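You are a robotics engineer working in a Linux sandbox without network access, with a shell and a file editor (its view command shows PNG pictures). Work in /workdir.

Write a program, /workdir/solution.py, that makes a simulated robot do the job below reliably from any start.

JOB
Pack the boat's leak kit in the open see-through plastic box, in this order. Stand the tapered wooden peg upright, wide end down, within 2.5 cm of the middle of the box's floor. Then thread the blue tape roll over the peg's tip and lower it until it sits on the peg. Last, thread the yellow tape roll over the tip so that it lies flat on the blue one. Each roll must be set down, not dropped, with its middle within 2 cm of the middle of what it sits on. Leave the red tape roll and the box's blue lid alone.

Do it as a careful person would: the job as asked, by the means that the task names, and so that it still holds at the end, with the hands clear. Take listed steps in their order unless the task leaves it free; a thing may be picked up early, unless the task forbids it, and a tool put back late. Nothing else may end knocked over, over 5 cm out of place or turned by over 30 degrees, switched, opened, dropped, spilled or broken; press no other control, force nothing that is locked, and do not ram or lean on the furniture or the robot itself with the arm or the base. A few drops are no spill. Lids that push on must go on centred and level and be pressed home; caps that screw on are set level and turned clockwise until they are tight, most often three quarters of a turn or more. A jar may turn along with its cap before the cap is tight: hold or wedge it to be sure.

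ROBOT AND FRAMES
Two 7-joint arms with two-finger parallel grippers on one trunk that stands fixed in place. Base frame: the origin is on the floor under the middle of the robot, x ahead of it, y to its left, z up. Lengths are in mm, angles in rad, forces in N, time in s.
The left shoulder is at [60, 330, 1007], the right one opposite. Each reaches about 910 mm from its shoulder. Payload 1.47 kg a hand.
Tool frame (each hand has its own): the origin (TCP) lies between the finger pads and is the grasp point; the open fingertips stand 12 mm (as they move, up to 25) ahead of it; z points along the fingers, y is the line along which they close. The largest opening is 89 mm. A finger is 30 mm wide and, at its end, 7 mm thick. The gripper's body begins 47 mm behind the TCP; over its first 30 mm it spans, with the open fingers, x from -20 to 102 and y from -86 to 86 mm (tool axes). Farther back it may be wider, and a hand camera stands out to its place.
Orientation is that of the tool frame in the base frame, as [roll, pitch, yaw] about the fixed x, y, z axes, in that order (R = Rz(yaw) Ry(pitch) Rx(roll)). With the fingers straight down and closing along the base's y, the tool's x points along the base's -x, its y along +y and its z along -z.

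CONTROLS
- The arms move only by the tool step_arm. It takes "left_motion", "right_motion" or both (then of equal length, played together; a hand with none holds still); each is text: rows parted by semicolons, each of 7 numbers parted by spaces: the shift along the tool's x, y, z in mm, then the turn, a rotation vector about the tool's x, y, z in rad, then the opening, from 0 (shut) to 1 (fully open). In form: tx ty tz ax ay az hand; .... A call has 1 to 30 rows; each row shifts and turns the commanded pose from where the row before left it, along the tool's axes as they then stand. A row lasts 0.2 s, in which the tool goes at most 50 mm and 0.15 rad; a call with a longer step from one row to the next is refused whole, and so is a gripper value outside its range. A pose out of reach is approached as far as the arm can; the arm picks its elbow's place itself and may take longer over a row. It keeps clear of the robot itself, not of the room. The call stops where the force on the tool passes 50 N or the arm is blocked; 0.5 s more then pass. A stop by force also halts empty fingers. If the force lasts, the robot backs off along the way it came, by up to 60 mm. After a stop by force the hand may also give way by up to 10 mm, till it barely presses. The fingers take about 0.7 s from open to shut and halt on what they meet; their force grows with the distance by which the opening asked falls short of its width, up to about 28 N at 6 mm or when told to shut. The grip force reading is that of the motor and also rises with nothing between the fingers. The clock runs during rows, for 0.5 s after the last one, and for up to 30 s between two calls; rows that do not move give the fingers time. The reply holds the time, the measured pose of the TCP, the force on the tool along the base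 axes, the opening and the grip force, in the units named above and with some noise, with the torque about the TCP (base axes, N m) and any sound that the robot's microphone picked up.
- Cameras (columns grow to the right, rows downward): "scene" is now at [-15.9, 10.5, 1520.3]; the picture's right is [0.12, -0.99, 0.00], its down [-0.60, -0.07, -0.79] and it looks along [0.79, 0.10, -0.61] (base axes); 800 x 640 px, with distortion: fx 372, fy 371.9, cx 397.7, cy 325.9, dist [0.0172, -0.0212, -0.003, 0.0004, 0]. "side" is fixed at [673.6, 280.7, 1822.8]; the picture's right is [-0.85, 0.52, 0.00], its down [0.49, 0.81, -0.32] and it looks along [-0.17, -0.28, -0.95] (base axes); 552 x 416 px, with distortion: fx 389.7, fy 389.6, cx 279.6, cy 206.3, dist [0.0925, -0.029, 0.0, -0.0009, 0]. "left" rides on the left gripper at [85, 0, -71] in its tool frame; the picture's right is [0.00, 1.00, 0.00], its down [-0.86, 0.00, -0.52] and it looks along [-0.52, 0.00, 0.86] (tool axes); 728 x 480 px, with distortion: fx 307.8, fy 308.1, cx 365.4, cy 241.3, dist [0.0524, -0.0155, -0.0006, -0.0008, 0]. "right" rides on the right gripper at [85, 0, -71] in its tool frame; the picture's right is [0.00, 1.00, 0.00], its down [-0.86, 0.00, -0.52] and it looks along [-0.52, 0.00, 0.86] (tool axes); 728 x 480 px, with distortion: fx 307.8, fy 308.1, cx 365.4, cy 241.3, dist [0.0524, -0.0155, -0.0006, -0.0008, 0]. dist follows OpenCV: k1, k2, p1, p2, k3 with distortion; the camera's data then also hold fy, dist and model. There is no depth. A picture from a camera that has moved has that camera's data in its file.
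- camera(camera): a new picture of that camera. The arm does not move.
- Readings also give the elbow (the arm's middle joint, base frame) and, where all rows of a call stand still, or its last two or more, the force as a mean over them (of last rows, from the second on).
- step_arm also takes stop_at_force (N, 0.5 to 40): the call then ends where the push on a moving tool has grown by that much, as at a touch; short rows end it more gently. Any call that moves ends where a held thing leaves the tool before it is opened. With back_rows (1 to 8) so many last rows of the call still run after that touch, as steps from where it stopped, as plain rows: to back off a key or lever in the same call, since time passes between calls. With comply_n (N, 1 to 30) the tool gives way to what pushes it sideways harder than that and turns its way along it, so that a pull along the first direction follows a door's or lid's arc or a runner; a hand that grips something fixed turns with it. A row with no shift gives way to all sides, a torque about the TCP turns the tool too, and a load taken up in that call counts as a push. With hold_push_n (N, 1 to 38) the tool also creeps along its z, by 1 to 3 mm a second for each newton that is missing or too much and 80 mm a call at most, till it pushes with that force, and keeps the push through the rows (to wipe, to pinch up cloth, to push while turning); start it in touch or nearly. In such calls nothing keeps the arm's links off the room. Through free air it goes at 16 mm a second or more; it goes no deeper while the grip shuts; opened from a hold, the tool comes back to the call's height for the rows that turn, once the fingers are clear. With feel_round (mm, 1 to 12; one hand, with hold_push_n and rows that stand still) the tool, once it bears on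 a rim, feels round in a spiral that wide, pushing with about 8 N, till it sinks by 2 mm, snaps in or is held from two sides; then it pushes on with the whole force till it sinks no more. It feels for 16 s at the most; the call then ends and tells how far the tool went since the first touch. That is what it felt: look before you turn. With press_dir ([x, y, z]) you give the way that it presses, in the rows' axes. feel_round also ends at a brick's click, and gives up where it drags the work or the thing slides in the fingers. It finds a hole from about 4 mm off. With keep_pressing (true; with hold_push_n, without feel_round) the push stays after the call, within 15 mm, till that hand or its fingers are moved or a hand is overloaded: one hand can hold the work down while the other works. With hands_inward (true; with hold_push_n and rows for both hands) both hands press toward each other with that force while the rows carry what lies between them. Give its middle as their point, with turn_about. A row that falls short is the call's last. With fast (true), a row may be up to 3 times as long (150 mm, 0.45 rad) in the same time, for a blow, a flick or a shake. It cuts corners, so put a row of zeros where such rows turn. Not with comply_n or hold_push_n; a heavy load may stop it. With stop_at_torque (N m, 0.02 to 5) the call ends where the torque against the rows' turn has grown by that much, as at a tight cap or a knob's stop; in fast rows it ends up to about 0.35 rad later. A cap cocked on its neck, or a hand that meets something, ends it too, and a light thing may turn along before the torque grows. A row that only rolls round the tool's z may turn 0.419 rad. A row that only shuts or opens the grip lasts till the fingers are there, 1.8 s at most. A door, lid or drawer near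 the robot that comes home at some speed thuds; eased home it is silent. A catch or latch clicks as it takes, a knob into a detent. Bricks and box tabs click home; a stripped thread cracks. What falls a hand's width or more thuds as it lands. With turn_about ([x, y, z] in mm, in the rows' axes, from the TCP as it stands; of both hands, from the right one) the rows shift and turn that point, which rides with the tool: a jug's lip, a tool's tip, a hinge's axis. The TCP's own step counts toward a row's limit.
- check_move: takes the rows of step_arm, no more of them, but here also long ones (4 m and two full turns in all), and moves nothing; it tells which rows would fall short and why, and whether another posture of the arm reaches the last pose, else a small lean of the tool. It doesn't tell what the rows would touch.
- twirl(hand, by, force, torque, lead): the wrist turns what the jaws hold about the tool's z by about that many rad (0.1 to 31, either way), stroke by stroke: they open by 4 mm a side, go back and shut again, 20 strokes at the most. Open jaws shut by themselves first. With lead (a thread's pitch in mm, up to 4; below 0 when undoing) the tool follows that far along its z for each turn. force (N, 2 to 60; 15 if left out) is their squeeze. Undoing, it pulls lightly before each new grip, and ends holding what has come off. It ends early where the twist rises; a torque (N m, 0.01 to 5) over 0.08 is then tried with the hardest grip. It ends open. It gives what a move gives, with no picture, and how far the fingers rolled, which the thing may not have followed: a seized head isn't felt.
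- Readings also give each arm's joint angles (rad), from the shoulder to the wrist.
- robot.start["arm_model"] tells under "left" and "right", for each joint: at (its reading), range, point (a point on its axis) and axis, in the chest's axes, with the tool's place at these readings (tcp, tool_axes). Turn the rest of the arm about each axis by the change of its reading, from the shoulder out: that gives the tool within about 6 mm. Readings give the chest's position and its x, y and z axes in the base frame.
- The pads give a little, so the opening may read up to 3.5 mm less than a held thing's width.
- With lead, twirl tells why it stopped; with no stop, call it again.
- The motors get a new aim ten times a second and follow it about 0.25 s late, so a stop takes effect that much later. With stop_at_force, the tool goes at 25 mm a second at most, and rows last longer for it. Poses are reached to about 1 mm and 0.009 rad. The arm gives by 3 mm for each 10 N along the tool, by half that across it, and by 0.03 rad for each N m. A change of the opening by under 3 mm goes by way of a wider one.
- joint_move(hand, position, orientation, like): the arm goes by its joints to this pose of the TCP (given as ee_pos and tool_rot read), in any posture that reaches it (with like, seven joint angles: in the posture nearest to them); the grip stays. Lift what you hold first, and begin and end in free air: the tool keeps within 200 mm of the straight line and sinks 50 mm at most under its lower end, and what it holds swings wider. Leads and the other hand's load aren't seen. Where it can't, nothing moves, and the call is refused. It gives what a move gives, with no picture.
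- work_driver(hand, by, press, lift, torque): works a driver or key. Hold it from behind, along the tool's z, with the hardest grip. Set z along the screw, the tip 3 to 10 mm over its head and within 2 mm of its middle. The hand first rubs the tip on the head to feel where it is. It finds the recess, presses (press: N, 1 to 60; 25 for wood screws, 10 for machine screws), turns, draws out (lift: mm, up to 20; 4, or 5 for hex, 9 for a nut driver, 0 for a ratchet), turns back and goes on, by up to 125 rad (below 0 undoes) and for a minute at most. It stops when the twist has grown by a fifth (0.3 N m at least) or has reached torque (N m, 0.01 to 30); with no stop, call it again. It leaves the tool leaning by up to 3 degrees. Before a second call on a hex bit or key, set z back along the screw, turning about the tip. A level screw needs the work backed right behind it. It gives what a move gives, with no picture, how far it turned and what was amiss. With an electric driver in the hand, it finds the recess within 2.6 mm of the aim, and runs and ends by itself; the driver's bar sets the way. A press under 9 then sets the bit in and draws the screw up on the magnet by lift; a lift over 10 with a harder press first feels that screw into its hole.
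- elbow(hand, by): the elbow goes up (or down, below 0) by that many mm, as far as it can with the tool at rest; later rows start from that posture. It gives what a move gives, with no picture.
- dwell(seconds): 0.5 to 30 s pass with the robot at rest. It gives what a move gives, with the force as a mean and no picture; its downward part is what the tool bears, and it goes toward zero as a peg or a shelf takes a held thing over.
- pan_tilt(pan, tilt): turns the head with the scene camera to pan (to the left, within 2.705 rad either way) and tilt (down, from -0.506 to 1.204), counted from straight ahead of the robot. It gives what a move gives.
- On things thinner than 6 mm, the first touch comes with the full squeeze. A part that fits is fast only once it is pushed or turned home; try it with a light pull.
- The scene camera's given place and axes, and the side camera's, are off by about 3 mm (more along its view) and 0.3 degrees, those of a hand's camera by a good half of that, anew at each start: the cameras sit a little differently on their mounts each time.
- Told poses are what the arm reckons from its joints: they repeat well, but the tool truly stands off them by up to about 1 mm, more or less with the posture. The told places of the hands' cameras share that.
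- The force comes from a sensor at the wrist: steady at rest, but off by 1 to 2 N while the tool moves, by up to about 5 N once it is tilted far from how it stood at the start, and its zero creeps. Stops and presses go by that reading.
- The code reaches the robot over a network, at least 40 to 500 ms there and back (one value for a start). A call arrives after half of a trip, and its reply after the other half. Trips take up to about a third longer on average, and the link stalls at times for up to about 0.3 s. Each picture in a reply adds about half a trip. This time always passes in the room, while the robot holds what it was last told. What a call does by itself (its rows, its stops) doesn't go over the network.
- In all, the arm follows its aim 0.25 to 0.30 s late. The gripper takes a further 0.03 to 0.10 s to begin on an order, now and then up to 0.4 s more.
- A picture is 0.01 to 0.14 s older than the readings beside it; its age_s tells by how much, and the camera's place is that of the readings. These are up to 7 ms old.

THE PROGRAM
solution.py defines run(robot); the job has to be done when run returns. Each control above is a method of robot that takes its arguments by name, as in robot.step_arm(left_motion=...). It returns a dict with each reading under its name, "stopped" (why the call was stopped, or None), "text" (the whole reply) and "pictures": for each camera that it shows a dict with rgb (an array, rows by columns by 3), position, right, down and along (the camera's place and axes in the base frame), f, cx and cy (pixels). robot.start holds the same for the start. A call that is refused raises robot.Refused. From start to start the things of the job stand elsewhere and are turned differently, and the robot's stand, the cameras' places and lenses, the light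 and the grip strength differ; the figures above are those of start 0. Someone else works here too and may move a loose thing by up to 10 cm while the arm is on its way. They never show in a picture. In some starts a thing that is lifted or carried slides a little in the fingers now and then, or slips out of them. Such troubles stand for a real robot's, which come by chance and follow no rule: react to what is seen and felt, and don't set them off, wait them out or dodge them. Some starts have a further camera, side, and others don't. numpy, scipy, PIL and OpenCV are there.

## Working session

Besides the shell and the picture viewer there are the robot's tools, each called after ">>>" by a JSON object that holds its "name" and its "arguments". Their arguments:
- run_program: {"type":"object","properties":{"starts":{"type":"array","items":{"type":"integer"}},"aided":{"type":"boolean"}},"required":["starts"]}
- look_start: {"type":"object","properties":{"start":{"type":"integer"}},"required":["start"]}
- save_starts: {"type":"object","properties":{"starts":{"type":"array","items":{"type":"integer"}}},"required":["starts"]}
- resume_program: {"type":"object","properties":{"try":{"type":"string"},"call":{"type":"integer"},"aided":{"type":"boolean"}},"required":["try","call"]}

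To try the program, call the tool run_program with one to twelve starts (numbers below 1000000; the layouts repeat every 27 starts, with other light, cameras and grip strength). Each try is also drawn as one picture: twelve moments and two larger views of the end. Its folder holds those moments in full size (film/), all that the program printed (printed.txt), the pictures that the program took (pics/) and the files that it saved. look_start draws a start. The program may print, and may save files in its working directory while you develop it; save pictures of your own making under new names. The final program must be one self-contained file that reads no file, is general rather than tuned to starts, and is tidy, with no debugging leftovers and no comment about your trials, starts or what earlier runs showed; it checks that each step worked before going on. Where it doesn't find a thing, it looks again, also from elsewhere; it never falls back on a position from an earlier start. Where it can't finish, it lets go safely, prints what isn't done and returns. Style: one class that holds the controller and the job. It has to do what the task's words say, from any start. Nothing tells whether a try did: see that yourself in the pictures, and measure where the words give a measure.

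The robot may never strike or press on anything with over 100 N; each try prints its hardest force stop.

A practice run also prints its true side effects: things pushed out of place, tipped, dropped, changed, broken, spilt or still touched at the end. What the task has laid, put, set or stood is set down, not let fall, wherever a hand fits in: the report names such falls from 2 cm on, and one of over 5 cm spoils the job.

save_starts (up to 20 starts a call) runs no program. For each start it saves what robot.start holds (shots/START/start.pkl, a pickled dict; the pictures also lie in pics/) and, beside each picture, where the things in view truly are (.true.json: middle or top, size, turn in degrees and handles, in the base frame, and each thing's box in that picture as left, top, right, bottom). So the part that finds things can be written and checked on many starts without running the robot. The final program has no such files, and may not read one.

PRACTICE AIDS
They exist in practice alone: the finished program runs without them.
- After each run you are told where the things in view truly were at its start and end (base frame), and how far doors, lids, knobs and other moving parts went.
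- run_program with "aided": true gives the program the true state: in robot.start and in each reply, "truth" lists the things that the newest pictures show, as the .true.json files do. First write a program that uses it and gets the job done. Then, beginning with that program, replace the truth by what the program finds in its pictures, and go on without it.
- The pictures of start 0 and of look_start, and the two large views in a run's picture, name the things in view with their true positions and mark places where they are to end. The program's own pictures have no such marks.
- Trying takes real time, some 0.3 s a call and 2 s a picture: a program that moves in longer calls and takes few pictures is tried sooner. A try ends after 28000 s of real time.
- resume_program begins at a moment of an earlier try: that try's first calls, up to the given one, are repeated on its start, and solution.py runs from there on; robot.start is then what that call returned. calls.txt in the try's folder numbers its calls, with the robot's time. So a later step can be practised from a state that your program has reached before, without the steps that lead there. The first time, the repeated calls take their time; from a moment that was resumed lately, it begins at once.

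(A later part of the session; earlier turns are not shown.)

```bash
cd /workdir && sed -n 1,420p main.py
```

```text
"""Pack the leak kit: stand the peg in the box, then thread the blue and the yellow roll over it.

All geometry is in the counter frame, which is found in the first pictures: its origin is the
counter top's front right corner, x runs toward the wall, y to the left, z up (mm).
A pose is [x, y, z, heading, tilt, roll]: with all angles zero the fingers point down and the hand
camera is on the +x side; tilt swings the fingers forward, which brings that camera above them.
"""
from types import SimpleNamespace as Record

import cv2
import numpy as np
from scipy.ndimage import map_coordinates
from scipy.optimize import minimize
from scipy.spatial.transform import Rotation

HANDS = ("left", "right")
ORDER = ("peg", "blue", "yellow")
STEPS = {"peg": "stand the peg in the middle of the box",
         "blue": "seat the blue roll on the peg",
         "yellow": "lay the yellow roll on the blue one"}
UP = np.array([0.0, 0.0, 1.0])

# The shape of the kitchen unit, as blocks (lower and upper corner).
COUNTER_HEIGHT = 910.0
COUNTER = np.array([(-2, 0, -910), (620, 2600, 0)], np.float32)
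FIXTURES = np.array([
    [(-24, 380, -500), (20, 1800, -58)],      # drawer handles
    [(18, -600, -910), (650, -1, 580)],       # tall cabinet
    [(-24, -440, -500), (20, -165, 138)],     # its handles
    [(175, 149, 0), (530, 429, 470)],         # air fryer
    [(167, 173, 150), (176, 193, 280)],       # its keys
    [(153, 171, 63), (176, 195, 87)],         # its dial
    [(115, 312, 50), (137, 334, 154)],        # its lower handle
    [(115, 312, 131), (176, 334, 154)],
    [(115, 312, 234), (176, 334, 338)],       # its upper handle
    [(290, 700, 0), (600, 2600, 260)],        # bread bin and what stands beside it
    [(280, 685, 0), (600, 1130, 7)],          # its mat
    [(590, 0, 0), (900, 2600, 1200)],         # back wall
    [(-2000, -900, -910), (650, -620, 1200)],  # side wall
], np.float32)
# Its edges between light and dark: two ends and the direction of the light side.
EDGES = np.array([
    [(19, 228, -780), (19, 228, -110), (0, 1, 0)],
    [(33, 873, -760), (33, 873, -110), (0, -1, 0)],
    [(20, -3.5, -780), (20, -3.5, -110), (0, -1, 0)],
    [(21, -4, 30), (21, -4, 140), (0, -1, 0)],
    [(17, -595, -780), (17, -595, -250), (0, 1, 0)],
    [(17, 1195, -780), (17, 1195, -110), (0, 1, 0)],
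    [(14.5, 260, -828), (14.5, 790, -828), (0, 0, 1)],
    [(14.5, -570, -828), (14.5, -30, -828), (0, 0, 1)],
    [(-1.7, 250, -31), (-1.7, 520, -31), (0, 0, -1)],
    [(-1.7, 550, -31), (-1.7, 820, -31), (0, 0, -1)],
    [(178, 427, 250), (178, 427, 370), (0, 1, 0)],
])
CORNER_EDGES = np.array([
    [(19, 227.5, -260), (19, 227.5, -110), (0, 1, 0)],
    [(21, -4, 30), (21, -4, 130), (0, -1, 0)],
    [(0, 0, -25), (0, 0, -3), (0, -1, 0)],
    [(0, 220, -31), (0, 380, -31), (0, 0, -1)],
])

# Round things: half height, radii at the foot and the top, hole, where along the axis the pads
# take them, the width there, and the opening with which the fingers pass them.
PEG = Record(half=37.5, foot=19.3, top=9.3, hole=0.0, grip=16.0, width=30.0, opening=52.0)
ROLL = Record(half=9.0, foot=27.0, top=27.0, hole=15.5, grip=0.0, width=53.0, opening=70.0)
ROUND = {"peg": PEG, "blue": ROLL, "yellow": ROLL, "red": ROLL}
# Oblong things: half height, half length and half width at the foot and at the top.
OBLONG = {"box": Record(half=34.0, foot=(85.0, 57.0), top=(94.0, 64.5)),
          "lid": Record(half=5.0, foot=(98.0, 67.0), top=(98.0, 67.0))}
BOX_FLOOR = 4.0
SEAT = 38.0                                       # height on the peg at which it fills a roll's hole
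TAPER = np.arctan2(PEG.foot - PEG.top, 2 * PEG.half)

TILTS = np.radians(np.r_[-90:-69:10, -30:81:5, 90:131:10])    # of the hand against the held thing's axis
BEST_TILT = np.radians(45.0)                      # the camera then looks down that axis
HOVER = 70.0                                      # back along the fingers before a grasp
OUTWARD = np.array([-110.0, 0.0, 50.0])           # or, from a niche, toward the counter's front
LIFT = 20.0
LEAST_GAP = 3.0
SNUG_GAP = -3.0                                   # the balls and blocks are this much larger than life
SNUG = 9.0                                        # the fingers open that much less in a tight spot
WANTED_GAP = 25.0
TOUCH = 3.5                                       # N
NO_WAY = 1000.0                                   # cost of what can't be done
SETBACK = 2.5                                     # cost of a hold, for each time that hand has failed
CENTRED = 16.0                                    # the peg is set anew if it is farther off the middle
NUDGES = ((0, 0, 0), (-4, 0, 0), (4, 0, 0), (0, 4, 0), (0, -4, 0))
LOOKOUTS = ((-20, 100, 0.0), (-40, 330, 0.0), (60, 580, -0.3), (60, 850, 0.0))    # x, y, heading


# ---------------------------------------------------------------- geometry

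def unit(v):
    return v / np.linalg.norm(v, axis=-1, keepdims=True)


def wrap(angle):
    return (angle + np.pi) % (2 * np.pi) - np.pi


def level(angle):
    return np.array([np.cos(angle), np.sin(angle), 0.0])


def grid(*axes):
    return np.stack(np.meshgrid(*axes, indexing="ij"), -1).reshape(-1, len(axes)).astype(float)


def turn(angles):
    """Tool axes for [heading, tilt, roll]."""
    angles = np.asarray(angles, float)
    euler = angles.reshape(-1, 3)[:, ::-1] * (1, -1, 1) + (np.pi, 0, 0)
    return Rotation.from_euler("xyz", euler).as_matrix().reshape(angles.shape[:-1] + (3, 3))


def lean(axis):
    """The shortest turn that takes the vertical to this axis."""
    hinge = np.array([-axis[1], axis[0], 0.0])
    size = np.linalg.norm(hinge)
    return Rotation.from_rotvec(hinge * np.arctan2(size, axis[2]) / max(size, 1e-9)).as_matrix()


def shifted(pose, by):
    by = np.asarray(by, float)
    return pose + np.concatenate([by, np.zeros_like(by)], -1)


def backed(pose, hover):
    """The pose from which a grasp is approached; hover is a length along the fingers, or a shift."""
    shift = hover if np.ndim(hover) else -hover * turn(pose[..., 3:])[..., 2]
    return shifted(pose, shift)


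def apart(pose, other):
    """How much poses differ, in mm, with a turn counted at 100 mm from the TCP."""
    return abs(pose - other) @ (1, 1, 1, 100, 100, 100)


def thing_at(name, centre, axis=UP):
    """The axis is that of a round thing, or the long direction of an oblong one."""
    return Record(name=name, centre=np.array(centre, float), axis=np.array(axis, float))


def fingertip(opening):
    """How far the fingertips stand ahead of the TCP; they ride on links 55 mm long."""
    return np.sqrt(55.0 ** 2 - (opening / 2 - 9) ** 2) - 30.0


def hand_balls(opening):
    """Balls [x, y, z, radius] in the tool frame: those of the fingers, and of the rest of the hand."""
    half, tip = opening / 2, fingertip(opening)
    fingers = [(x, side * (half + 4 + back / 8), tip - back, 5)
               for side in (-1, 1) for x in (-11, 0, 11) for back in (4, 12, 21, 30)]
    swing = np.arcsin((half - 9) / 55) + 0.35
    knuckle = (35 + 48 * np.sin(swing), 48 * np.cos(swing) - 91)
    rest = [(92, 0, -82, 21), (70, 0, -101, 9), (52, 0, -111, 10), (0, -45, -165, 14),
            (-43, 0, -92, 20), (-43, 0, -113, 20), (0, 0, -70, 26)]
    rest += [(0, 0, z, 43) for z in (-160, -190, -220, -252)]
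    for side in (-1, 1):
        rest += [(x, side * (half + out), tip - back, 11) for x in (-8, 8) for out, back in ((11, 44), (25, 60))]
        rest += [(0, side * knuckle[0], knuckle[1], 11), (0, side * (knuckle[0] - 15), knuckle[1] - 13, 12),
                 (0, side * 28, -70, 28), (0, side * 20, -100, 35), (0, side * 13, -130, 39)]
    return np.array(fingers), np.array(rest)


def thing_balls(thing):
    shape = ROUND[thing.name]
    angles = np.arange(10) * np.pi / 5
    if shape.hole:
        balls = [(*level(a) * (shape.foot - 8), shape.half + 1) for a in angles]
    else:
        balls = [(*level(a) * (shape.foot - 6) + UP * (6 - shape.half), 7) for a in angles]
        balls += [(0, 0, h, 15 - h * TAPER) for h in (-18, 0, 16, 29)]
    balls = np.array(balls)
    return np.c_[thing.centre + balls[:, :3] @ lean(thing.axis).T, balls[:, 3]]


def outside(*gaps):
    """Signed distance to a solid, from the signed distances to its bounds along right-angled axes."""
    return np.sqrt(sum(np.maximum(g, 0) ** 2 for g in gaps)) + np.minimum(np.maximum.reduce(gaps), 0)


def block_distance(points, block):
    middle, half = block.mean(0), (block[1] - block[0]) / 2
    return outside(*(abs(points[..., k] - middle[k]) - half[k] for k in range(3)))


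def plan_distance(points, thing):
    """Signed distance to an oblong thing's outline, seen from above."""
    length, width = OBLONG[thing.name].top
    x, y = points[..., 0] - thing.centre[0], points[..., 1] - thing.centre[1]
    along, across = x * thing.axis[0] + y * thing.axis[1], y * thing.axis[0] - x * thing.axis[1]
    return outside(abs(along) - length + 32, abs(across) - width + 32) - 32


def thing_distance(points, thing):
    if thing.name in OBLONG:
        flat = plan_distance(points, thing)
        flat = abs(flat + 3) - 3 if thing.name == "box" else flat
        return outside(flat, points[..., 2] - 2 * OBLONG[thing.name].half)
    shape = ROUND[thing.name]
    offset = points - thing.centre
    height = offset @ thing.axis
    radius = np.sqrt(np.maximum(np.einsum("...k,...k", offset, offset) - height ** 2, 0))
    return outside(radius - np.interp(height, (-shape.half, shape.half), (shape.foot, shape.top)),
                   abs(height) - shape.half)


def tightness(gap):
    return (np.maximum(WANTED_GAP - gap, 0) / 10) ** 2


# ---------------------------------------------------------------- the arms

def forward(arm, joints):
    """TCP, tool axes, joint points and joint axes for rows of joint angles."""
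    axes, shift = np.tile(np.eye(3), (len(joints), 1, 1)), np.zeros((len(joints), 3))
    points, hinges = [], []
    for point, hinge, skew, angle in zip(arm.points, arm.hinges, arm.skews, (joints - arm.at).T):
        points.append(axes @ point + shift)
        hinges.append(axes @ hinge)
        angle = angle[:, None, None]
        axes = axes @ (np.eye(3) + np.sin(angle) * skew + (1 - np.cos(angle)) * (skew @ skew))
        shift = points[-1] - axes @ point
    return axes @ arm.tcp + shift, axes @ arm.axes, np.stack(points, 1), np.stack(hinges, 1)


def follow(arm, joints, paths):
    """Play paths of poses with the least joint motion, as the arm does.

    Gives balls round the links, and a cost for awkward or unreachable postures, for each pose.
    """
    def miss(place, aim):
        spin = aim @ axes.transpose(0, 2, 1)
        spin = (spin - spin.transpose(0, 2, 1))[:, (2, 0, 1), (1, 2, 0)] / 2
        return np.c_[place - tcp, 300 * spin]

    lowest, highest = np.minimum(arm.limits[:, 0], joints - 0.02), np.maximum(arm.limits[:, 1], joints + 0.02)
    joints = np.tile(joints, (len(paths), 1))
    tcp, axes, points, hinges = forward(arm, joints)
    chains, costs = [], []
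    for places, aims in zip(paths[..., :3].swapaxes(0, 1), turn(paths[..., 3:]).swapaxes(0, 1)):
        rates = np.concatenate([np.cross(hinges, tcp[:, None] - points), 300 * hinges], -1)
        damped = rates.transpose(0, 2, 1) @ rates + 30 * np.eye(6)
        step = (rates @ np.linalg.solve(damped, miss(places, aims)[..., None]))[..., 0]
        step /= np.maximum(1, abs(step).max(1, keepdims=True) / 0.4)
        joints = np.clip(joints + step, lowest, highest)
        tcp, axes, points, hinges = forward(arm, joints)
        short = np.linalg.norm(miss(places, aims), axis=1)
        slack = np.minimum(joints - arm.limits[:, 0], arm.limits[:, 1] - joints)
        sunk = np.maximum(points[:, 0, 2] + 60 - points[:, 3, 2], 0)
        costs.append(np.where(short > 6, NO_WAY + short, 0) + (sunk / 120) ** 2
                     + ((np.maximum(0.3 - slack, 0) / 0.15) ** 2 + 60 * np.maximum(0.1 - slack, 0)).sum(1))
        chains.append(np.stack([points[:, 0], points[:, 3], points[:, 4] - 300 * arm.sense * hinges[:, 4],
                                points[:, 4], tcp - 215 * axes[..., 2]], 1))
    shoulder, elbow, forearm, wrist, neck = np.stack(chains, 1).transpose(2, 0, 1, 3)
    balls = [((shoulder + elbow) / 2, 100), (elbow, 100), ((wrist + neck) / 2, 50)]
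    balls += [(wrist + (forearm - wrist) * k, 56 + 12 * k) for k in (0, 0.15, 0.3, 0.5, 0.7, 0.9)]
    return np.stack([np.insert(at, 3, radius, -1) for at, radius in balls], -2), np.stack(costs, 1)


def carried(balls, poses):
    """Balls of the tool frame, at each of the poses."""
    at = poses[..., None, :3] + balls[:, :3] @ turn(poses[..., 3:]).swapaxes(-1, -2)
    return np.concatenate([at, np.broadcast_to(balls[:, 3:], at.shape[:-1] + (1,))], -1)


def spread(corners, count):
    """That many poses along each leg of paths given by their corners."""
    share = np.arange(1, count + 1)[:, None] / count
    legs = corners[:, :-1, None] + np.diff(corners, axis=1)[:, :, None] * share
    return legs.reshape(len(corners), -1, 6)


# ---------------------------------------------------------------- pictures

def project(view, points):
    local = (points - view.position) @ view.axes
    depth = np.maximum(local[..., 2], 1.0)
    x, y = local[..., 0] / depth, local[..., 1] / depth
    k1, k2, p1, p2, k3 = view.dist
    r2 = np.minimum(x * x + y * y, 2.5)
    gain, cross = 1 + r2 * (k1 + r2 * (k2 + r2 * k3)), np.clip(2 * (p1 * y + p2 * x), -0.1, 0.1)
    return np.stack([x * (gain + cross) + p2 * r2, y * (gain + cross) + p1 * r2], -1) * view.focal + view.middle


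def sight_lines(view, pixels):
    flat = (np.asarray(pixels, float).reshape(-1, 1, 2) - view.middle) / view.focal
    flat = cv2.undistortPoints(flat, np.eye(3), view.dist)[:, 0]
    return np.insert(flat, 2, 1, 1) @ view.axes.T


def on_plane(view, pixels, height):
    rays = sight_lines(view, pixels)
    return view.position + rays * (height - view.position[2]) / np.minimum(rays[:, 2:], -1e-3)


def sample(image, pixels):
    return map_coordinates(image, (pixels[..., 1], pixels[..., 0]), order=1, mode="nearest")


def edge_contrast(views, edges, stands, reach):
    """How well the edges show, for each guess of the present frame's x, y and turn in the true one."""
    points = np.concatenate([np.linspace(a, b, 8) for a, b, _ in edges])
    axes = Rotation.from_euler("z", stands[:, 2:]).as_matrix()
    at, light = (points - np.insert(stands[:, None, :2], 2, 0, -1)) @ axes, np.repeat(edges[:, 2], 8, 0) @ axes
    total = 0
    for view in views:
        image = cv2.GaussianBlur(view.rgb[..., 2].astype(np.float32), (0, 0), reach / 1.5)
        pixels = project(view, at)
        across = reach * unit(project(view, at + light) - pixels + 1e-9)
        bright, dark = sample(image, pixels + across), sample(image, pixels - across)
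        shown = ((pixels > 0) & (pixels < image.shape[::-1])).all(-1)
        total += (shown * np.clip((bright - dark) / np.percentile(image, 90), -0.2, 0.6)).mean(1)
    return total / len(views)


def white_balance(rgb):
    """Gains that make the light, nearly colourless parts of a picture grey."""
    pixels = cv2.blur(rgb, (5, 5))[::4, ::4].reshape(-1, 3).astype(float)
    pixels = pixels[(pixels.min(1) > 70) & (pixels.max(1) < 245)]
    tints, cast = np.log(pixels / pixels[:, 1:2]), np.zeros(3)
    for width in (0.15, 0.1, 0.06):
        pale = abs(tints - cast).max(1) < width
        if pale.sum() > 100:
            cast = np.median(tints[pale], 0)
    return np.exp(-cast)


def colour_votes(rgb):
    """For each thing, how much each pixel has its colour, from -1 to 1."""
    logs = np.log(cv2.GaussianBlur(rgb.astype(np.float32), (0, 0), 0.9) + 25)
    red, green, blue = np.moveaxis(logs, -1, 0)
    warm, gold = red - green, green - blue
    votes = {
        "blue": [(blue - red - 0.36) / 0.08],
        "yellow": [(gold - 0.5) / 0.08, (0.35 - warm) / 0.08],
        "red": [(warm - gold - 0.33) / 0.08],
        "peg": [(gold - 0.185) / 0.035, (gold - 0.5 * warm - 0.08) / 0.03, (0.48 - gold) / 0.06,
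                np.maximum(warm - 0.09, green - 5.3) / 0.03],
        "lid": [(blue - red - 0.12) / 0.05, (0.48 - blue + red) / 0.08, (blue - 4.2) / 0.15],
        "box": [(0.15 - abs(red - blue)) / 0.04, (0.1 - abs(warm)) / 0.03, (blue - 4.6) / 0.12],
    }
    return {name: np.clip(np.minimum.reduce(tests), -1, 1) for name, tests in votes.items()}


def rims(thing):
    """Points round a thing's foot and top, then round both ends of its hole if it has one."""
    angles = np.arange(40) * np.pi / 20
    circle = np.c_[np.cos(angles), np.sin(angles)]
    if thing.name in OBLONG:
        shape = OBLONG[thing.name]
        circle = np.sign(circle) * abs(circle) ** 0.35
        axes = np.array([thing.axis, (-thing.axis[1], thing.axis[0], 0), UP])
        sizes = (shape.foot, shape.top)
    else:
        shape = ROUND[thing.name]
        axes = lean(thing.axis).T
        sizes = (shape.foot, shape.top) + ((shape.hole, shape.hole) if shape.hole else ())
    return np.array([thing.centre + (circle * size) @ axes[:2] + axes[2] * shape.half * end
                     for size, end in zip(sizes, (-1, 1, -1, 1))])


def enclosed(sums, polygon):
    """The sum of the votes in a convex polygon, from their running sums along the rows, and its area."""
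    polygon = polygon.reshape(-1, 2)
    top = polygon[:, 1].argmin()
    x, y = np.concatenate([polygon[top:], polygon[:top + 1]]).T
    bottom = max(y.argmax(), 1)
    height = y[bottom] - y[0]
    rows = y[0] + height * (np.arange(64) + 0.5) / 64
    ends = np.sort([np.interp(rows, y[side], x[side]) for side in (np.s_[:bottom + 1], np.s_[:bottom - 1:-1])], 0)
    before, through = map_coordinates(sums, ([rows, rows], ends - 0.5), order=1, mode="nearest")
    return np.array([np.mean(through - before), np.mean(ends[1] - ends[0])]) * height


def overlap(view, thing, signed=True):
    """The votes within a thing's silhouette, and the silhouette's area."""
    rings = np.clip(project(view, rims(thing)), -3000, 3000).astype(np.float32)
    sums = (view.sums if signed else view.turnout)[thing.name]
    total = enclosed(sums, cv2.convexHull(rings[:2].reshape(-1, 2)))
    if len(rings) > 2:
        total -= enclosed(sums, rings[3 if (view.position - thing.centre) @ thing.axis > 0 else 2])
    return total


def rate(view, thing):
    """A copy with how well the view bears it out.

    match is 1 for a whole, exact silhouette, shown is the share of that which can be seen,
    and purity is 1 if all of that share has the right colour.
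    """
    thing = thing_at(thing.name, thing.centre, thing.axis)
    thing.votes, thing.area = overlap(view, thing)
    cast = overlap(view, thing, signed=False)[0]
    thing.match, thing.shown = np.array([thing.votes, cast]) / max(thing.area, 1.0)
    thing.purity = thing.votes / max(cast, 1.0)
    return thing


def fit(view, guess, rise=False, spin=False, tip=False, trust=0.0):
    """Slide a thing till its silhouette covers its colour; it may also rise, spin or tip.

    trust holds it toward the guess.
    """
    free = np.array([True, True, rise, tip, tip, spin])
    steps = np.array([5, 5, 5, 0.15, 0.15, 0.15])
    area = max(overlap(view, guess)[1], 1.0)

    def moved(x):
        change = np.zeros(6)
        change[free] = x * steps[free]
        return thing_at(guess.name, guess.centre + change[:3], Rotation.from_rotvec(change[3:]).apply(guess.axis))

    def cost(x):
        return trust * np.sqrt(x * x + 0.01).sum() - overlap(view, moved(x))[0] / area

    best = np.zeros(free.sum())
    for size in (1.5, 0.5):
        simplex = best + np.r_[[np.zeros(len(best))], size * np.eye(len(best))]
```

```bash
cd /workdir && sed -n 420,860p main.py
```

```text
        simplex = best + np.r_[[np.zeros(len(best))], size * np.eye(len(best))]
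        best = minimize(cost, best, method="Nelder-Mead",
                        options={"initial_simplex": simplex, "xatol": 0.03, "fatol": 1e-3, "maxfev": 300}).x
    return rate(view, moved(best))


class Packer:
    """Finds the kitchen and the kit, plans clear ways for the arms and packs the box.

    A step that goes wrong raises RuntimeError; the job then looks again and takes it anew.
    """

    def __init__(self, robot):
        self.robot = robot
        self.state = robot.start
        self.gains = {camera: white_balance(shot["rgb"]) for camera, shot in robot.start["pictures"].items()}
        self.random = np.random.default_rng(0)
        self.origin, self.axes = UP * COUNTER_HEIGHT, np.eye(3)
        self.arms = {}
        self.parks = {}
        self.mounts = {camera: np.zeros(3) for camera in self.gains}
        self.opening = {hand: 89.0 for hand in HANDS}
        self.load = {hand: None for hand in HANDS}
        self.taken = {}
        self.acting = HANDS[0]
        self.setbacks = np.zeros(len(HANDS))
        self.things = {}
        self.packed = []

    # ------------------------------------------------------------ readings

    def joints(self, hand):
        return np.array(self.state[hand + "_joint angles"])

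    def as_pose(self, hand, place, axes):
        """The heading is wound as the wrist winds it: within half a turn of the arm's direction."""
        reach = place - self.arms[hand].points[0]
        ahead = np.arctan2(reach[..., 1], reach[..., 0])
        angles = (ahead + wrap(np.arctan2(axes[..., 1, 0], axes[..., 0, 0]) - ahead),
                  np.arcsin(np.clip(axes[..., 2, 0], -1, 1)), np.arctan2(-axes[..., 2, 1], -axes[..., 2, 2]))
        return np.concatenate([place, np.stack(angles, -1)], -1)

    def pose(self, hand):
        axes = Rotation.from_euler("xyz", self.state[hand + "_tool_rot"]).as_matrix()
        return self.as_pose(hand, (self.state[hand + "_ee_pos"] - self.origin) @ self.axes, self.axes.T @ axes)

    def in_hands(self):
        return [load.name for load in self.load.values() if load]

    def held(self, hand):
        """Where the thing in this hand is now."""
        pose, load = self.pose(hand), self.load[hand]
        axes = turn(pose[3:])
        return thing_at(load.name, pose[:3] + axes @ load.centre, axes @ load.axis)

    def hold(self, hand, thing):
        pose = self.pose(hand)
        axes = turn(pose[3:])
        self.load[hand] = thing_at(thing.name, (thing.centre - pose[:3]) @ axes, thing.axis @ axes)

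    def own_balls(self, hand):
        pose = self.pose(hand)
        links = follow(self.arms[hand], self.joints(hand), pose[None, None])[0][0, 0]
        return np.r_[carried(np.concatenate(hand_balls(self.state[hand + "_opening"])), pose), links]

    def read_arms(self):
        chest = np.array(self.robot.start["chest position"])
        axes = np.array(self.robot.start["chest axes"]) @ self.axes
        shift = (chest - self.origin) @ self.axes
        for hand in HANDS:
            model = {key: np.array(value) for key, value in self.robot.start["arm_model"][hand].items()}
            points, hinges = model["point"] @ axes + shift, unit(model["axis"] @ axes)
            limits = model["range"] + (0.08, -0.08)
            limits[3] = 0.55, 2.95    # the elbow neither straight nor folded on the shoulder
            limits[5, 0] = -1.2       # the hand clear of the forearm
            self.arms[hand] = Record(
                at=model["at"], limits=limits, points=points, hinges=hinges,
                skews=np.cross(np.eye(3), hinges[:, None]), sense=np.sign(hinges[4] @ (points[4] - points[3])),
                tcp=model["tcp"] @ axes + shift, axes=(model["tool_axes"] @ axes).T)

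    # ------------------------------------------------------------ seeing

    def as_view(self, picture):
        axes = np.array([picture["right"], picture["down"], picture["along"]]) @ self.axes
        return Record(rgb=picture["rgb"], position=(picture["position"] - self.origin) @ self.axes, axes=axes.T,
                      focal=np.array([picture["f"], picture.get("fy", picture["f"])]),
                      middle=np.array([picture["cx"], picture["cy"]]),
                      dist=np.array(picture.get("dist", np.zeros(5)), float))

    def move_frame(self, stand):
        self.axes = self.axes @ Rotation.from_euler("z", -stand[2]).as_matrix()
        self.origin = self.origin - self.axes[:, :2] @ stand[:2]
        self.read_arms()

    def match_kitchen(self, pictures):
        """Fit the unit's edges to the pictures, and take on its frame if they are there."""
        views = [self.as_view(picture) for picture in pictures]
        stands = grid(np.arange(-850, -300, 30), np.arange(-200, 1200, 35), np.radians(np.arange(-72, 73, 4)))
        stands = stands[np.argsort(-edge_contrast(views, EDGES, stands, 12))[:8]]
        around = grid(*[(-1, 0, 1)] * 3) * (1, 1, 0.002)
        for step, reach in np.repeat([(12, 8), (8, 6), (4, 4), (2, 3), (1, 3), (0.5, 3)], 4, 0):
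            stands = np.unique((stands[:, None] + around * step).reshape(-1, 3).round(4), axis=0)
            scores = edge_contrast(views, EDGES, stands, reach)
            stands = stands[np.argsort(-scores)[:8]]
        if scores.max() < 0.12:
            return False
        self.move_frame(stands[0])
        return True

    def match_corner(self, picture):
        stands = grid(np.arange(-12, 12.5, 0.5), np.arange(-12, 12.5, 0.5), [0])
        scores = edge_contrast([self.as_view(picture)], CORNER_EDGES, stands, 1.5)
        if scores.max() > 0.2:
            self.move_frame(stands[scores.argmax()])

    def find_kitchen(self):
        cameras = ("scene",) + HANDS
        if self.match_kitchen([self.robot.start["pictures"][camera] for camera in cameras]):
            return
        for pan in (0.0, 0.7, -0.7):
            self.state = self.robot.pan_tilt(pan=pan, tilt=0.85)
            if self.match_kitchen([self.picture(camera) for camera in cameras]):
                return
        raise RuntimeError("the counter is not in sight")

    def picture(self, camera):
        return self.robot.camera(camera=camera)["pictures"][camera]

    def look(self, camera):
        return self.read_picture(camera, self.picture(camera))

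    def read_picture(self, camera, picture):
        """A view with each thing's votes; pixels where it could be hidden or mistaken abstain."""
        view = self.as_view(picture)
        view.close = camera in HANDS
        view.position += view.axes @ self.mounts[camera]
        rows, columns = view.rgb.shape[:2]
        hidden = np.zeros((rows, columns), np.uint8)
        for ball in np.concatenate([self.own_balls(hand) for hand in HANDS]):
            offset = ball[:3] - view.position
            if offset @ view.axes[:, 2] > ball[3] + 25:
                ring = ball[:3] + [level(a) * ball[3] * 1.15 for a in np.arange(12) * np.pi / 6] @ lean(unit(offset)).T
                cv2.fillConvexPoly(hidden, project(view, ring).round().astype(np.int32), 1)
        ground = on_plane(view, grid(np.arange(0.5, rows, 2), np.arange(0.5, columns, 2))[:, ::-1], 0.0)
        beyond = (ground[:, :2].min(1) < 2).reshape(rows // 2, columns // 2).astype(np.uint8)
        beyond, hidden = cv2.resize(beyond, (columns, rows)) > 0, hidden > 0
        colours = colour_votes(view.rgb * self.gains[camera])
        view.votes, view.sums, view.turnout = {}, {}, {}
        for name, votes in colours.items():
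            covered = np.maximum.reduce([colours[other] for other in (*ROUND, "box") if other != name])
            votes = np.where(cv2.dilate(covered, np.ones((5, 5))) > 0, np.maximum(votes, -0.15), votes)
            votes = np.where(hidden, 0 if name == "box" else np.maximum(votes, 0), votes)
            if name in ("box", "peg"):
                votes = np.where(beyond, 0 if name in self.in_hands() else np.minimum(votes, 0), votes)
            votes[[0, -1]] = 0
            view.votes[name], view.sums[name] = votes, np.cumsum(votes, 1, dtype=float)
            view.turnout[name] = np.cumsum(abs(votes), 1, dtype=float)
        return view

    def floor_at(self, point):
        box = self.things.get("box")
        return BOX_FLOOR if box and plan_distance(point, box) < 0 else 0.0

    def resting(self, name, place, heading=None):
        """A thing at rest at this place: on its foot, or, if round and given a heading, on its side."""
        place = np.array([place[0], place[1], 0.0])
        if name in OBLONG:
            return thing_at(name, place + UP * OBLONG[name].half, level(heading))
        shape = ROUND[name]
        place[2] = self.floor_at(place)
        if heading is None:
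            return thing_at(name, place + UP * shape.half)
        slope = 0.0 if shape.hole else TAPER
        return thing_at(name, place + UP * np.cos(slope) * (shape.foot + shape.top) / 2,
                        level(heading) * np.cos(slope) - UP * np.sin(slope))

    def sight_gap(self, view, thing):
        """How far the line of sight to a thing stays from the furniture; well below 0 for a reflection."""
        if not (0 < thing.centre[0] < 600 and 0 < thing.centre[1] < 1400):
            return -np.inf
        line = np.linspace(view.position, thing.centre + UP * 9, 60)
        return min(block_distance(line, block).min() for block in FIXTURES)

    def fit_patch(self, view, name, middle, size, headings):
        """Fits of a thing to a patch of its colour, one for each way to rest that is plausible."""
        fits = []
        for heading in headings:
            guess = self.resting(name, (0, 0), heading)
            guess = self.resting(name, on_plane(view, middle, guess.centre[2])[0], heading)
            if self.sight_gap(view, guess) > -14 and 0.15 < size / max(overlap(view, guess)[1], 40) < 3:
                found = fit(view, guess, spin=heading is not None)
                found.explained = found.area * (found.match + found.shown) / 2 / size
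                found.match *= min(1.0, found.area / size)
                fits += [found] if self.sight_gap(view, found) > -14 else []
        return fits

    def detect(self, view, name):
        """The best fit of a thing to the patches of its colour, or None."""
        _, _, stats, middles = cv2.connectedComponentsWithStats((view.votes[name] > 0.3).astype(np.uint8))
        fits = []
        for k in 1 + np.argsort(-stats[1:, cv2.CC_STAT_AREA])[:25]:
            patch = (view, name, middles[k], stats[k, cv2.CC_STAT_AREA])
            upright = self.fit_patch(*patch, np.radians([30, 90, 150]) if name in OBLONG else [None])
            fits += upright
            if name in ROUND and not any(found.purity > 0.65 and found.explained > 0.75 for found in upright):
                for found in self.fit_patch(*patch, np.radians(np.arange(0, 180 if ROUND[name].hole else 360, 60))):
                    found.match -= 0.08
                    fits += [found] if found.match > 0.55 else []
        could_be_on_peg = self.packed and ORDER[len(self.packed):][:1] == (name,)
        if could_be_on_peg and rate(view, self.goal(name)).match > 0.5:
            fits.append(fit(view, self.goal(name), trust=0.02))
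        return max((found for found in fits if found.match > 0.2), key=lambda found: found.match, default=None)

    def notice(self, view, names=(*OBLONG, *ROUND)):
        """Bring the places of the loose things up to date; gives the names of those that were seen."""
        busy = self.packed + self.in_hands()
        seen = []
        for name in [name for name in names if name not in busy]:
            found = self.detect(view, name)
            if name in self.things:
                found = self.recognise(view, rate(view, self.things[name]), found)
            if found:
                self.things[name] = found
                seen.append(name)
        return seen

    def recognise(self, view, known, found):
        """Where a known thing is now, or None if this view can't tell."""
        again = fit(view, known, spin=known.axis[2] < 0.5, trust=0.002)
        if found and abs(found.axis[2] - again.axis[2]) > 0.5 and np.linalg.norm(found.centre - again.centre) < 50:
            if found.name == "peg" and view.close and found.purity > 0.9 and found.votes > 1.35 * again.votes:
                return found    # a standing peg's outline can fit within a lying one's
            found = max(found, again, key=lambda thing: thing.votes)
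        if found is None or (found.match < again.match + 0.05 and np.linalg.norm(again.centre - known.centre) < 18):
            found = again
        if found.purity < 0.65 or found.match < (0.28 if view.close else 0.55):
            return None
        moved = np.linalg.norm(found.centre - known.centre)
        if moved < 18:
            return found if view.close and found.match > min(0.5, known.match + 0.1) else known
        if known.axis[2] > 0.5 and known.purity > 0.75 and known.match > 0.35:
            return known
        gone = self.sight_gap(view, known) > 10 and known.shown > 0.25 and known.purity < found.purity - 0.15
        return found if gone or (found.match > 0.65 and moved < 130) else None

    def peer(self, hand, x, y, heading, height=210.0):
        """Bring a hand's camera to look down on the counter from about there; tells whether it could."""
        return self.travel_to_any(hand, [np.array([x, y, height, heading, tilt, 0]) for tilt in (0.9, 0.65, 0.4)])

    def get_bearings(self):
        """Find the kitchen and the things from afar, then measure the tight corner from close by."""
        self.find_kitchen()
        self.choose_parks()
        self.survey([])
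        if self.peer("right", -90, 110, 0.1):
            picture = self.picture("right")
            self.match_corner(picture)
            self.notice(self.read_picture("right", picture))

    def survey(self, wanted):
        """Look over the counter with the head, then with the hands till they have shown what is wanted."""
        def promise(lookout):
            return min((abs(self.things[name].centre[1] - lookout[1]) for name in unsure if name in self.things),
                       default=0)

        for hand in HANDS:
            self.park(hand)
        toward = self.origin + self.axes @ (120, 380, 0) - self.robot.start["pictures"]["scene"]["position"]
        self.state = self.robot.pan_tilt(pan=float(np.arctan2(toward[1], toward[0])),
                                         tilt=float(np.arctan2(-toward[2], np.hypot(*toward[:2]))))
        unsure, lookouts = set(wanted), list(LOOKOUTS)
        if unsure - set(self.notice(self.look("scene"))) and "side" in self.robot.start["pictures"]:
            self.notice(self.look("side"))
        while unsure and lookouts:
            lookout = min(lookouts, key=promise)
            lookouts.remove(lookout)
            for hand in HANDS if lookout[1] > 400 else HANDS[::-1]:
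                self.park(HANDS[hand == "left"])
                if self.peer(hand, *lookout):
                    unsure -= set(self.notice(self.look(hand)))
                    break
        if unsure - set(self.things):
            raise LookupError("not found: " + ", ".join(unsure - set(self.things)))

    def gauge_camera(self, hand, view, roll):
        """Correct a hand camera's place along its line of sight, by the size of a roll at a known height."""
        seeming = fit(view, roll, rise=True)
        if seeming.match > 0.8 and np.linalg.norm(roll.centre - seeming.centre) < 12:
            self.mounts[hand] += (roll.centre - seeming.centre) @ view.axes

    def see_load(self, hand, view):
        """Measure how the held thing sits in the fingers now."""
        name = self.load[hand].name
        found = fit(view, self.held(hand), trust=0.03 if name == "peg" else 0.002)
        slid = fit(view, found, rise=True, trust=0.03 if name == "peg" else 0.002)
        tipped = fit(view, slid, rise=True, tip=True, trust=0.01)
        if tipped.match > slid.match + 0.08:
            found = tipped
        elif abs(slid.centre[2] - found.centre[2]) > 8 and slid.match > found.match - 0.05:
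            found = slid
        if found.match > 0.4:
            self.hold(hand, found)

    def see_tip(self, view, place):
        """Whether the tip of a peg that stands there in the box shows."""
        tip = np.append(place[:2], BOX_FLOOR + 2 * PEG.half)
        return sample(cv2.blur(view.votes["peg"], (15, 15)), project(view, tip[None]))[0] > 0

    def see_stack(self, view, names):
        """Measure where a stack of these things stands, by the topmost; tells whether that sits right."""
        top = self.goal(names[-1])
        places = [np.append(self.things[name].centre[:2], top.centre[2]) for name in (top.name, "box")]
        found = max((fit(view, thing_at(top.name, place)) for place in places), key=lambda thing: thing.match)
        if found.match < 0.5 or not self.floor_at(found.centre):
            return False
        if top.name != "peg":
            free = fit(view, found, rise=True, tip=True, trust=0.003)
            if abs(free.centre[2] - top.centre[2]) > 16 or free.axis[2] < 0.95 or not self.see_tip(view, found.centre):
                return False
        self.things["peg"] = self.resting("peg", found.centre)
        for name in names[1:]:
            self.things[name] = self.goal(name)
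        return True

    def off_centre(self):
        return np.linalg.norm(self.things["peg"].centre[:2] - self.things["box"].centre[:2])

    # ------------------------------------------------------------ planning

    def gaps(self, hand, poses, links, opening, skip=(), load=None):
        """The least distance from hand, load and arm to anything else, at each pose."""
        fingers, rest = hand_balls(opening)
        tool = np.concatenate([fingers, rest] + ([thing_balls(load)] if load else []))
        balls = np.concatenate([carried(tool, poses), links], -2).astype(np.float32)
        points, radii = balls[..., :3], balls[..., 3]
        gap = block_distance(points, COUNTER) - radii
        gap[..., :len(fingers)] *= 10     # fingertips may work close above the counter
        for block in FIXTURES:
            gap = np.minimum(gap, block_distance(points, block) - radii)
        for name, thing in self.things.items():
            if name not in skip:
                gap = np.minimum(gap, thing_distance(points, thing) - radii)
        other = self.own_balls(HANDS[hand == "left"])
        mast = np.array([(-60, 0, height) - self.origin for height in range(800, 1600, 100)]) @ self.axes
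        other = np.r_[other[other[:, 3] > 20], other[:24:6] + (0, 0, 0, 25), np.insert(mast, 3, 70, 1)]
        bulky = balls[..., (radii.reshape(-1, radii.shape[-1])[0] > 20) | (np.arange(radii.shape[-1]) % 12 == 0), :]
        spans = np.linalg.norm(bulky[..., None, :3] - other[:, :3].astype(np.float32), axis=-1)
        return np.minimum(gap.min(-1), (spans - other[:, 3] - bulky[..., 3:]).min((-1, -2)) - 20)

    def postures(self, hand, poses):
        """The arm's links and their cost at each of these poses, reached straight from where it is."""
        paths = spread(np.stack([np.broadcast_to(self.pose(hand), poses.shape), poses], 1), 40)
        links, strain = follow(self.arms[hand], self.joints(hand), paths)
        return links[:, -1], strain[:, -1]

    def route_costs(self, hand, corners, count=16):
        poses = np.concatenate([corners[:, :1], spread(corners, count)], 1)
        links, strain = follow(self.arms[hand], self.joints(hand), poses)
        load = self.load[hand]
        gap = self.gaps(hand, poses, links, self.opening[hand] or self.state[hand + "_opening"], load=load)
        stride = np.linalg.norm(np.diff(poses, axis=1, prepend=corners[:, :1]) * (1, 1, 1, 120, 120, 120), axis=-1)
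        rate = 1 + 3 * tightness(gap) + strain
        if load:    # a load stays over the counter and no higher than it has to be
            rate += np.clip(55 - poses[..., 0], 0, 80) / 10 + poses[..., 2] / 100
        least = np.minimum(LEAST_GAP, gap[:, :1] - 2 + np.cumsum(stride, 1) / 40)    # a way out of a tight spot
        worst = np.maximum(least - gap, 0).max(1)
        return (rate * stride).sum(1) / 300 + np.where(worst > 0, NO_WAY + 20 * worst, 0) + strain.max(1)

    def route(self, hand, goal):
        """Corners of a clear way to the goal, or None; a random search that starts from detours up and back."""
        start = self.pose(hand)
        straight = np.linspace(start, goal, 5)
        if self.route_costs(hand, straight[None])[0] < 1.5:
            return [goal]
        routes = [straight]
        for lane, height in grid((400, 55, -40, -150), (0, 70, 140, 220)):
            for early in (0.0, 0.25):
                corners = start + np.array([0, early, 0.5, 1 - early, 1])[:, None] * (goal - start)
                corners[1:4, 0] = np.minimum(corners[1:4, 0], lane)
                corners[1:4, 2] = np.maximum(corners[1:4, 2], height)
                routes.append(corners)
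        routes = np.array(routes)
        costs = self.route_costs(hand, routes)
        for round_, scatter in enumerate((40, 25, 12, 90, 60, 40, 25, 12)):
            if round_ == 3 and costs.min() < NO_WAY:
                break
            tried = np.repeat(routes[np.argsort(costs)[:3]], 12, 0)
            tried[:, 1:4] += (self.random.normal(size=(36, 3, 6)) * (self.random.random((36, 3, 6)) < 0.5)
                              * scatter * np.array([1, 1, 1, 0.008, 0.004 * (self.load[hand] is None), 0]))
            routes, costs = np.r_[routes, tried], np.r_[costs, self.route_costs(hand, tried)]
        routes = routes[np.argsort(costs)[:6]]
        costs = self.route_costs(hand, routes, 50)
        return routes[costs.argmin(), 1:] if costs.min() < NO_WAY else None

    def rise(self, thing):
        """How far a thing goes straight up from its place; in the box it has to clear the rim and the peg."""
        if self.floor_at(thing.centre):
            return BOX_FLOOR + 2 * PEG.half + 16 - rims(thing)[..., 2].min()
        return LIFT

    def holds(self, hand, thing, hover, load=None, snug=False):
        """For each of TILTS, the cost and pose of the best hold on a thing at that place.

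        The hand has to be free to rise and to go back by hover. With a load, only its tilt counts.
        A snug hold makes do with no room to spare.
        """
        shape = ROUND[thing.name]
        tilts = np.array([np.arctan2(load.axis[0], -load.axis[2])]) if load else TILTS
        in_hand = turn(np.outer(tilts, (0, 1, 0)))
        if load:
            in_hand = lean(in_hand[0] @ load.axis).T @ in_hand
        spins = np.arctan2(thing.axis[1], thing.axis[0]) + np.radians(np.arange(0, 360, 4 if snug else 10))
        spins = Rotation.from_euler("z", spins[:, None]).as_matrix()
        senses = (1, -1) if shape.hole and thing.axis[2] < 0.5 else (1,)
        axes = np.concatenate([lean(sense * thing.axis) @ spins for sense in senses]) @ in_hand[:, None]
        tip = fingertip(shape.width)
        if load:
            places, bottom = thing.centre - axes @ load.centre, self.floor_at(thing.centre)
        else:
            places = thing.centre + thing.axis * shape.grip - axes[..., 2] * (tip - 14 + 4 * snug)
            bottom = rims(thing)[..., 2].min()
        lowest = places[..., 2] + axes[..., 2, 2] * tip - abs(axes[..., 2, :2]) @ (15, shape.opening / 2 + 7)
        places[..., 2] += np.maximum(bottom + 2.5 - lowest, 0)
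        poses = self.as_pose(hand, places, axes)
        lying_peg = thing.name == "peg" and thing.axis[2] < 0.5 and not load
        steep = 0.945 if lying_peg else 0.07    # only upright fingers reach below a lying peg's widest line
        usable = (axes[..., 2, 2] < -steep) & (abs(axes[..., 2, 1]) < 0.3)
        usable &= abs(((backed(poses, hover) - poses)[..., :3] * axes[..., 1]).sum(-1)) < 36
        costs = np.full(usable.shape, 2 * NO_WAY)
        if usable.any():
            ends = poses[usable]
            above, behind = shifted(ends, UP * self.rise(thing)), backed(ends, hover)
            there = spread(np.stack([np.broadcast_to(self.pose(hand), ends.shape), behind, behind], 1), 12)[:, :14]
            near = spread(np.stack([behind, behind, ends, above], 1), 3)[:, 2:]
            links, strain = follow(self.arms[hand], self.joints(hand), np.concatenate([there, near], 1))
            skip = [thing.name] + ([] if np.any(hover) else self.packed)
            gaps = self.gaps(hand, near, links[:, 14:], shape.opening - SNUG * snug, skip)
            blocked = (gaps[:, 0] < LEAST_GAP) | (gaps.min(1) < (SNUG_GAP if snug else LEAST_GAP))
            askew = abs(ends[:, 3] - np.arctan2(*(thing.centre - self.arms[hand].points[0])[1::-1]))
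            skimming = np.maximum(-0.3 - ends[:, 4], 0)    # the camera looks along the counter
            costs[usable] = (tightness(gaps.min(1)) + NO_WAY * blocked + strain[:, 14:].max(1)
```

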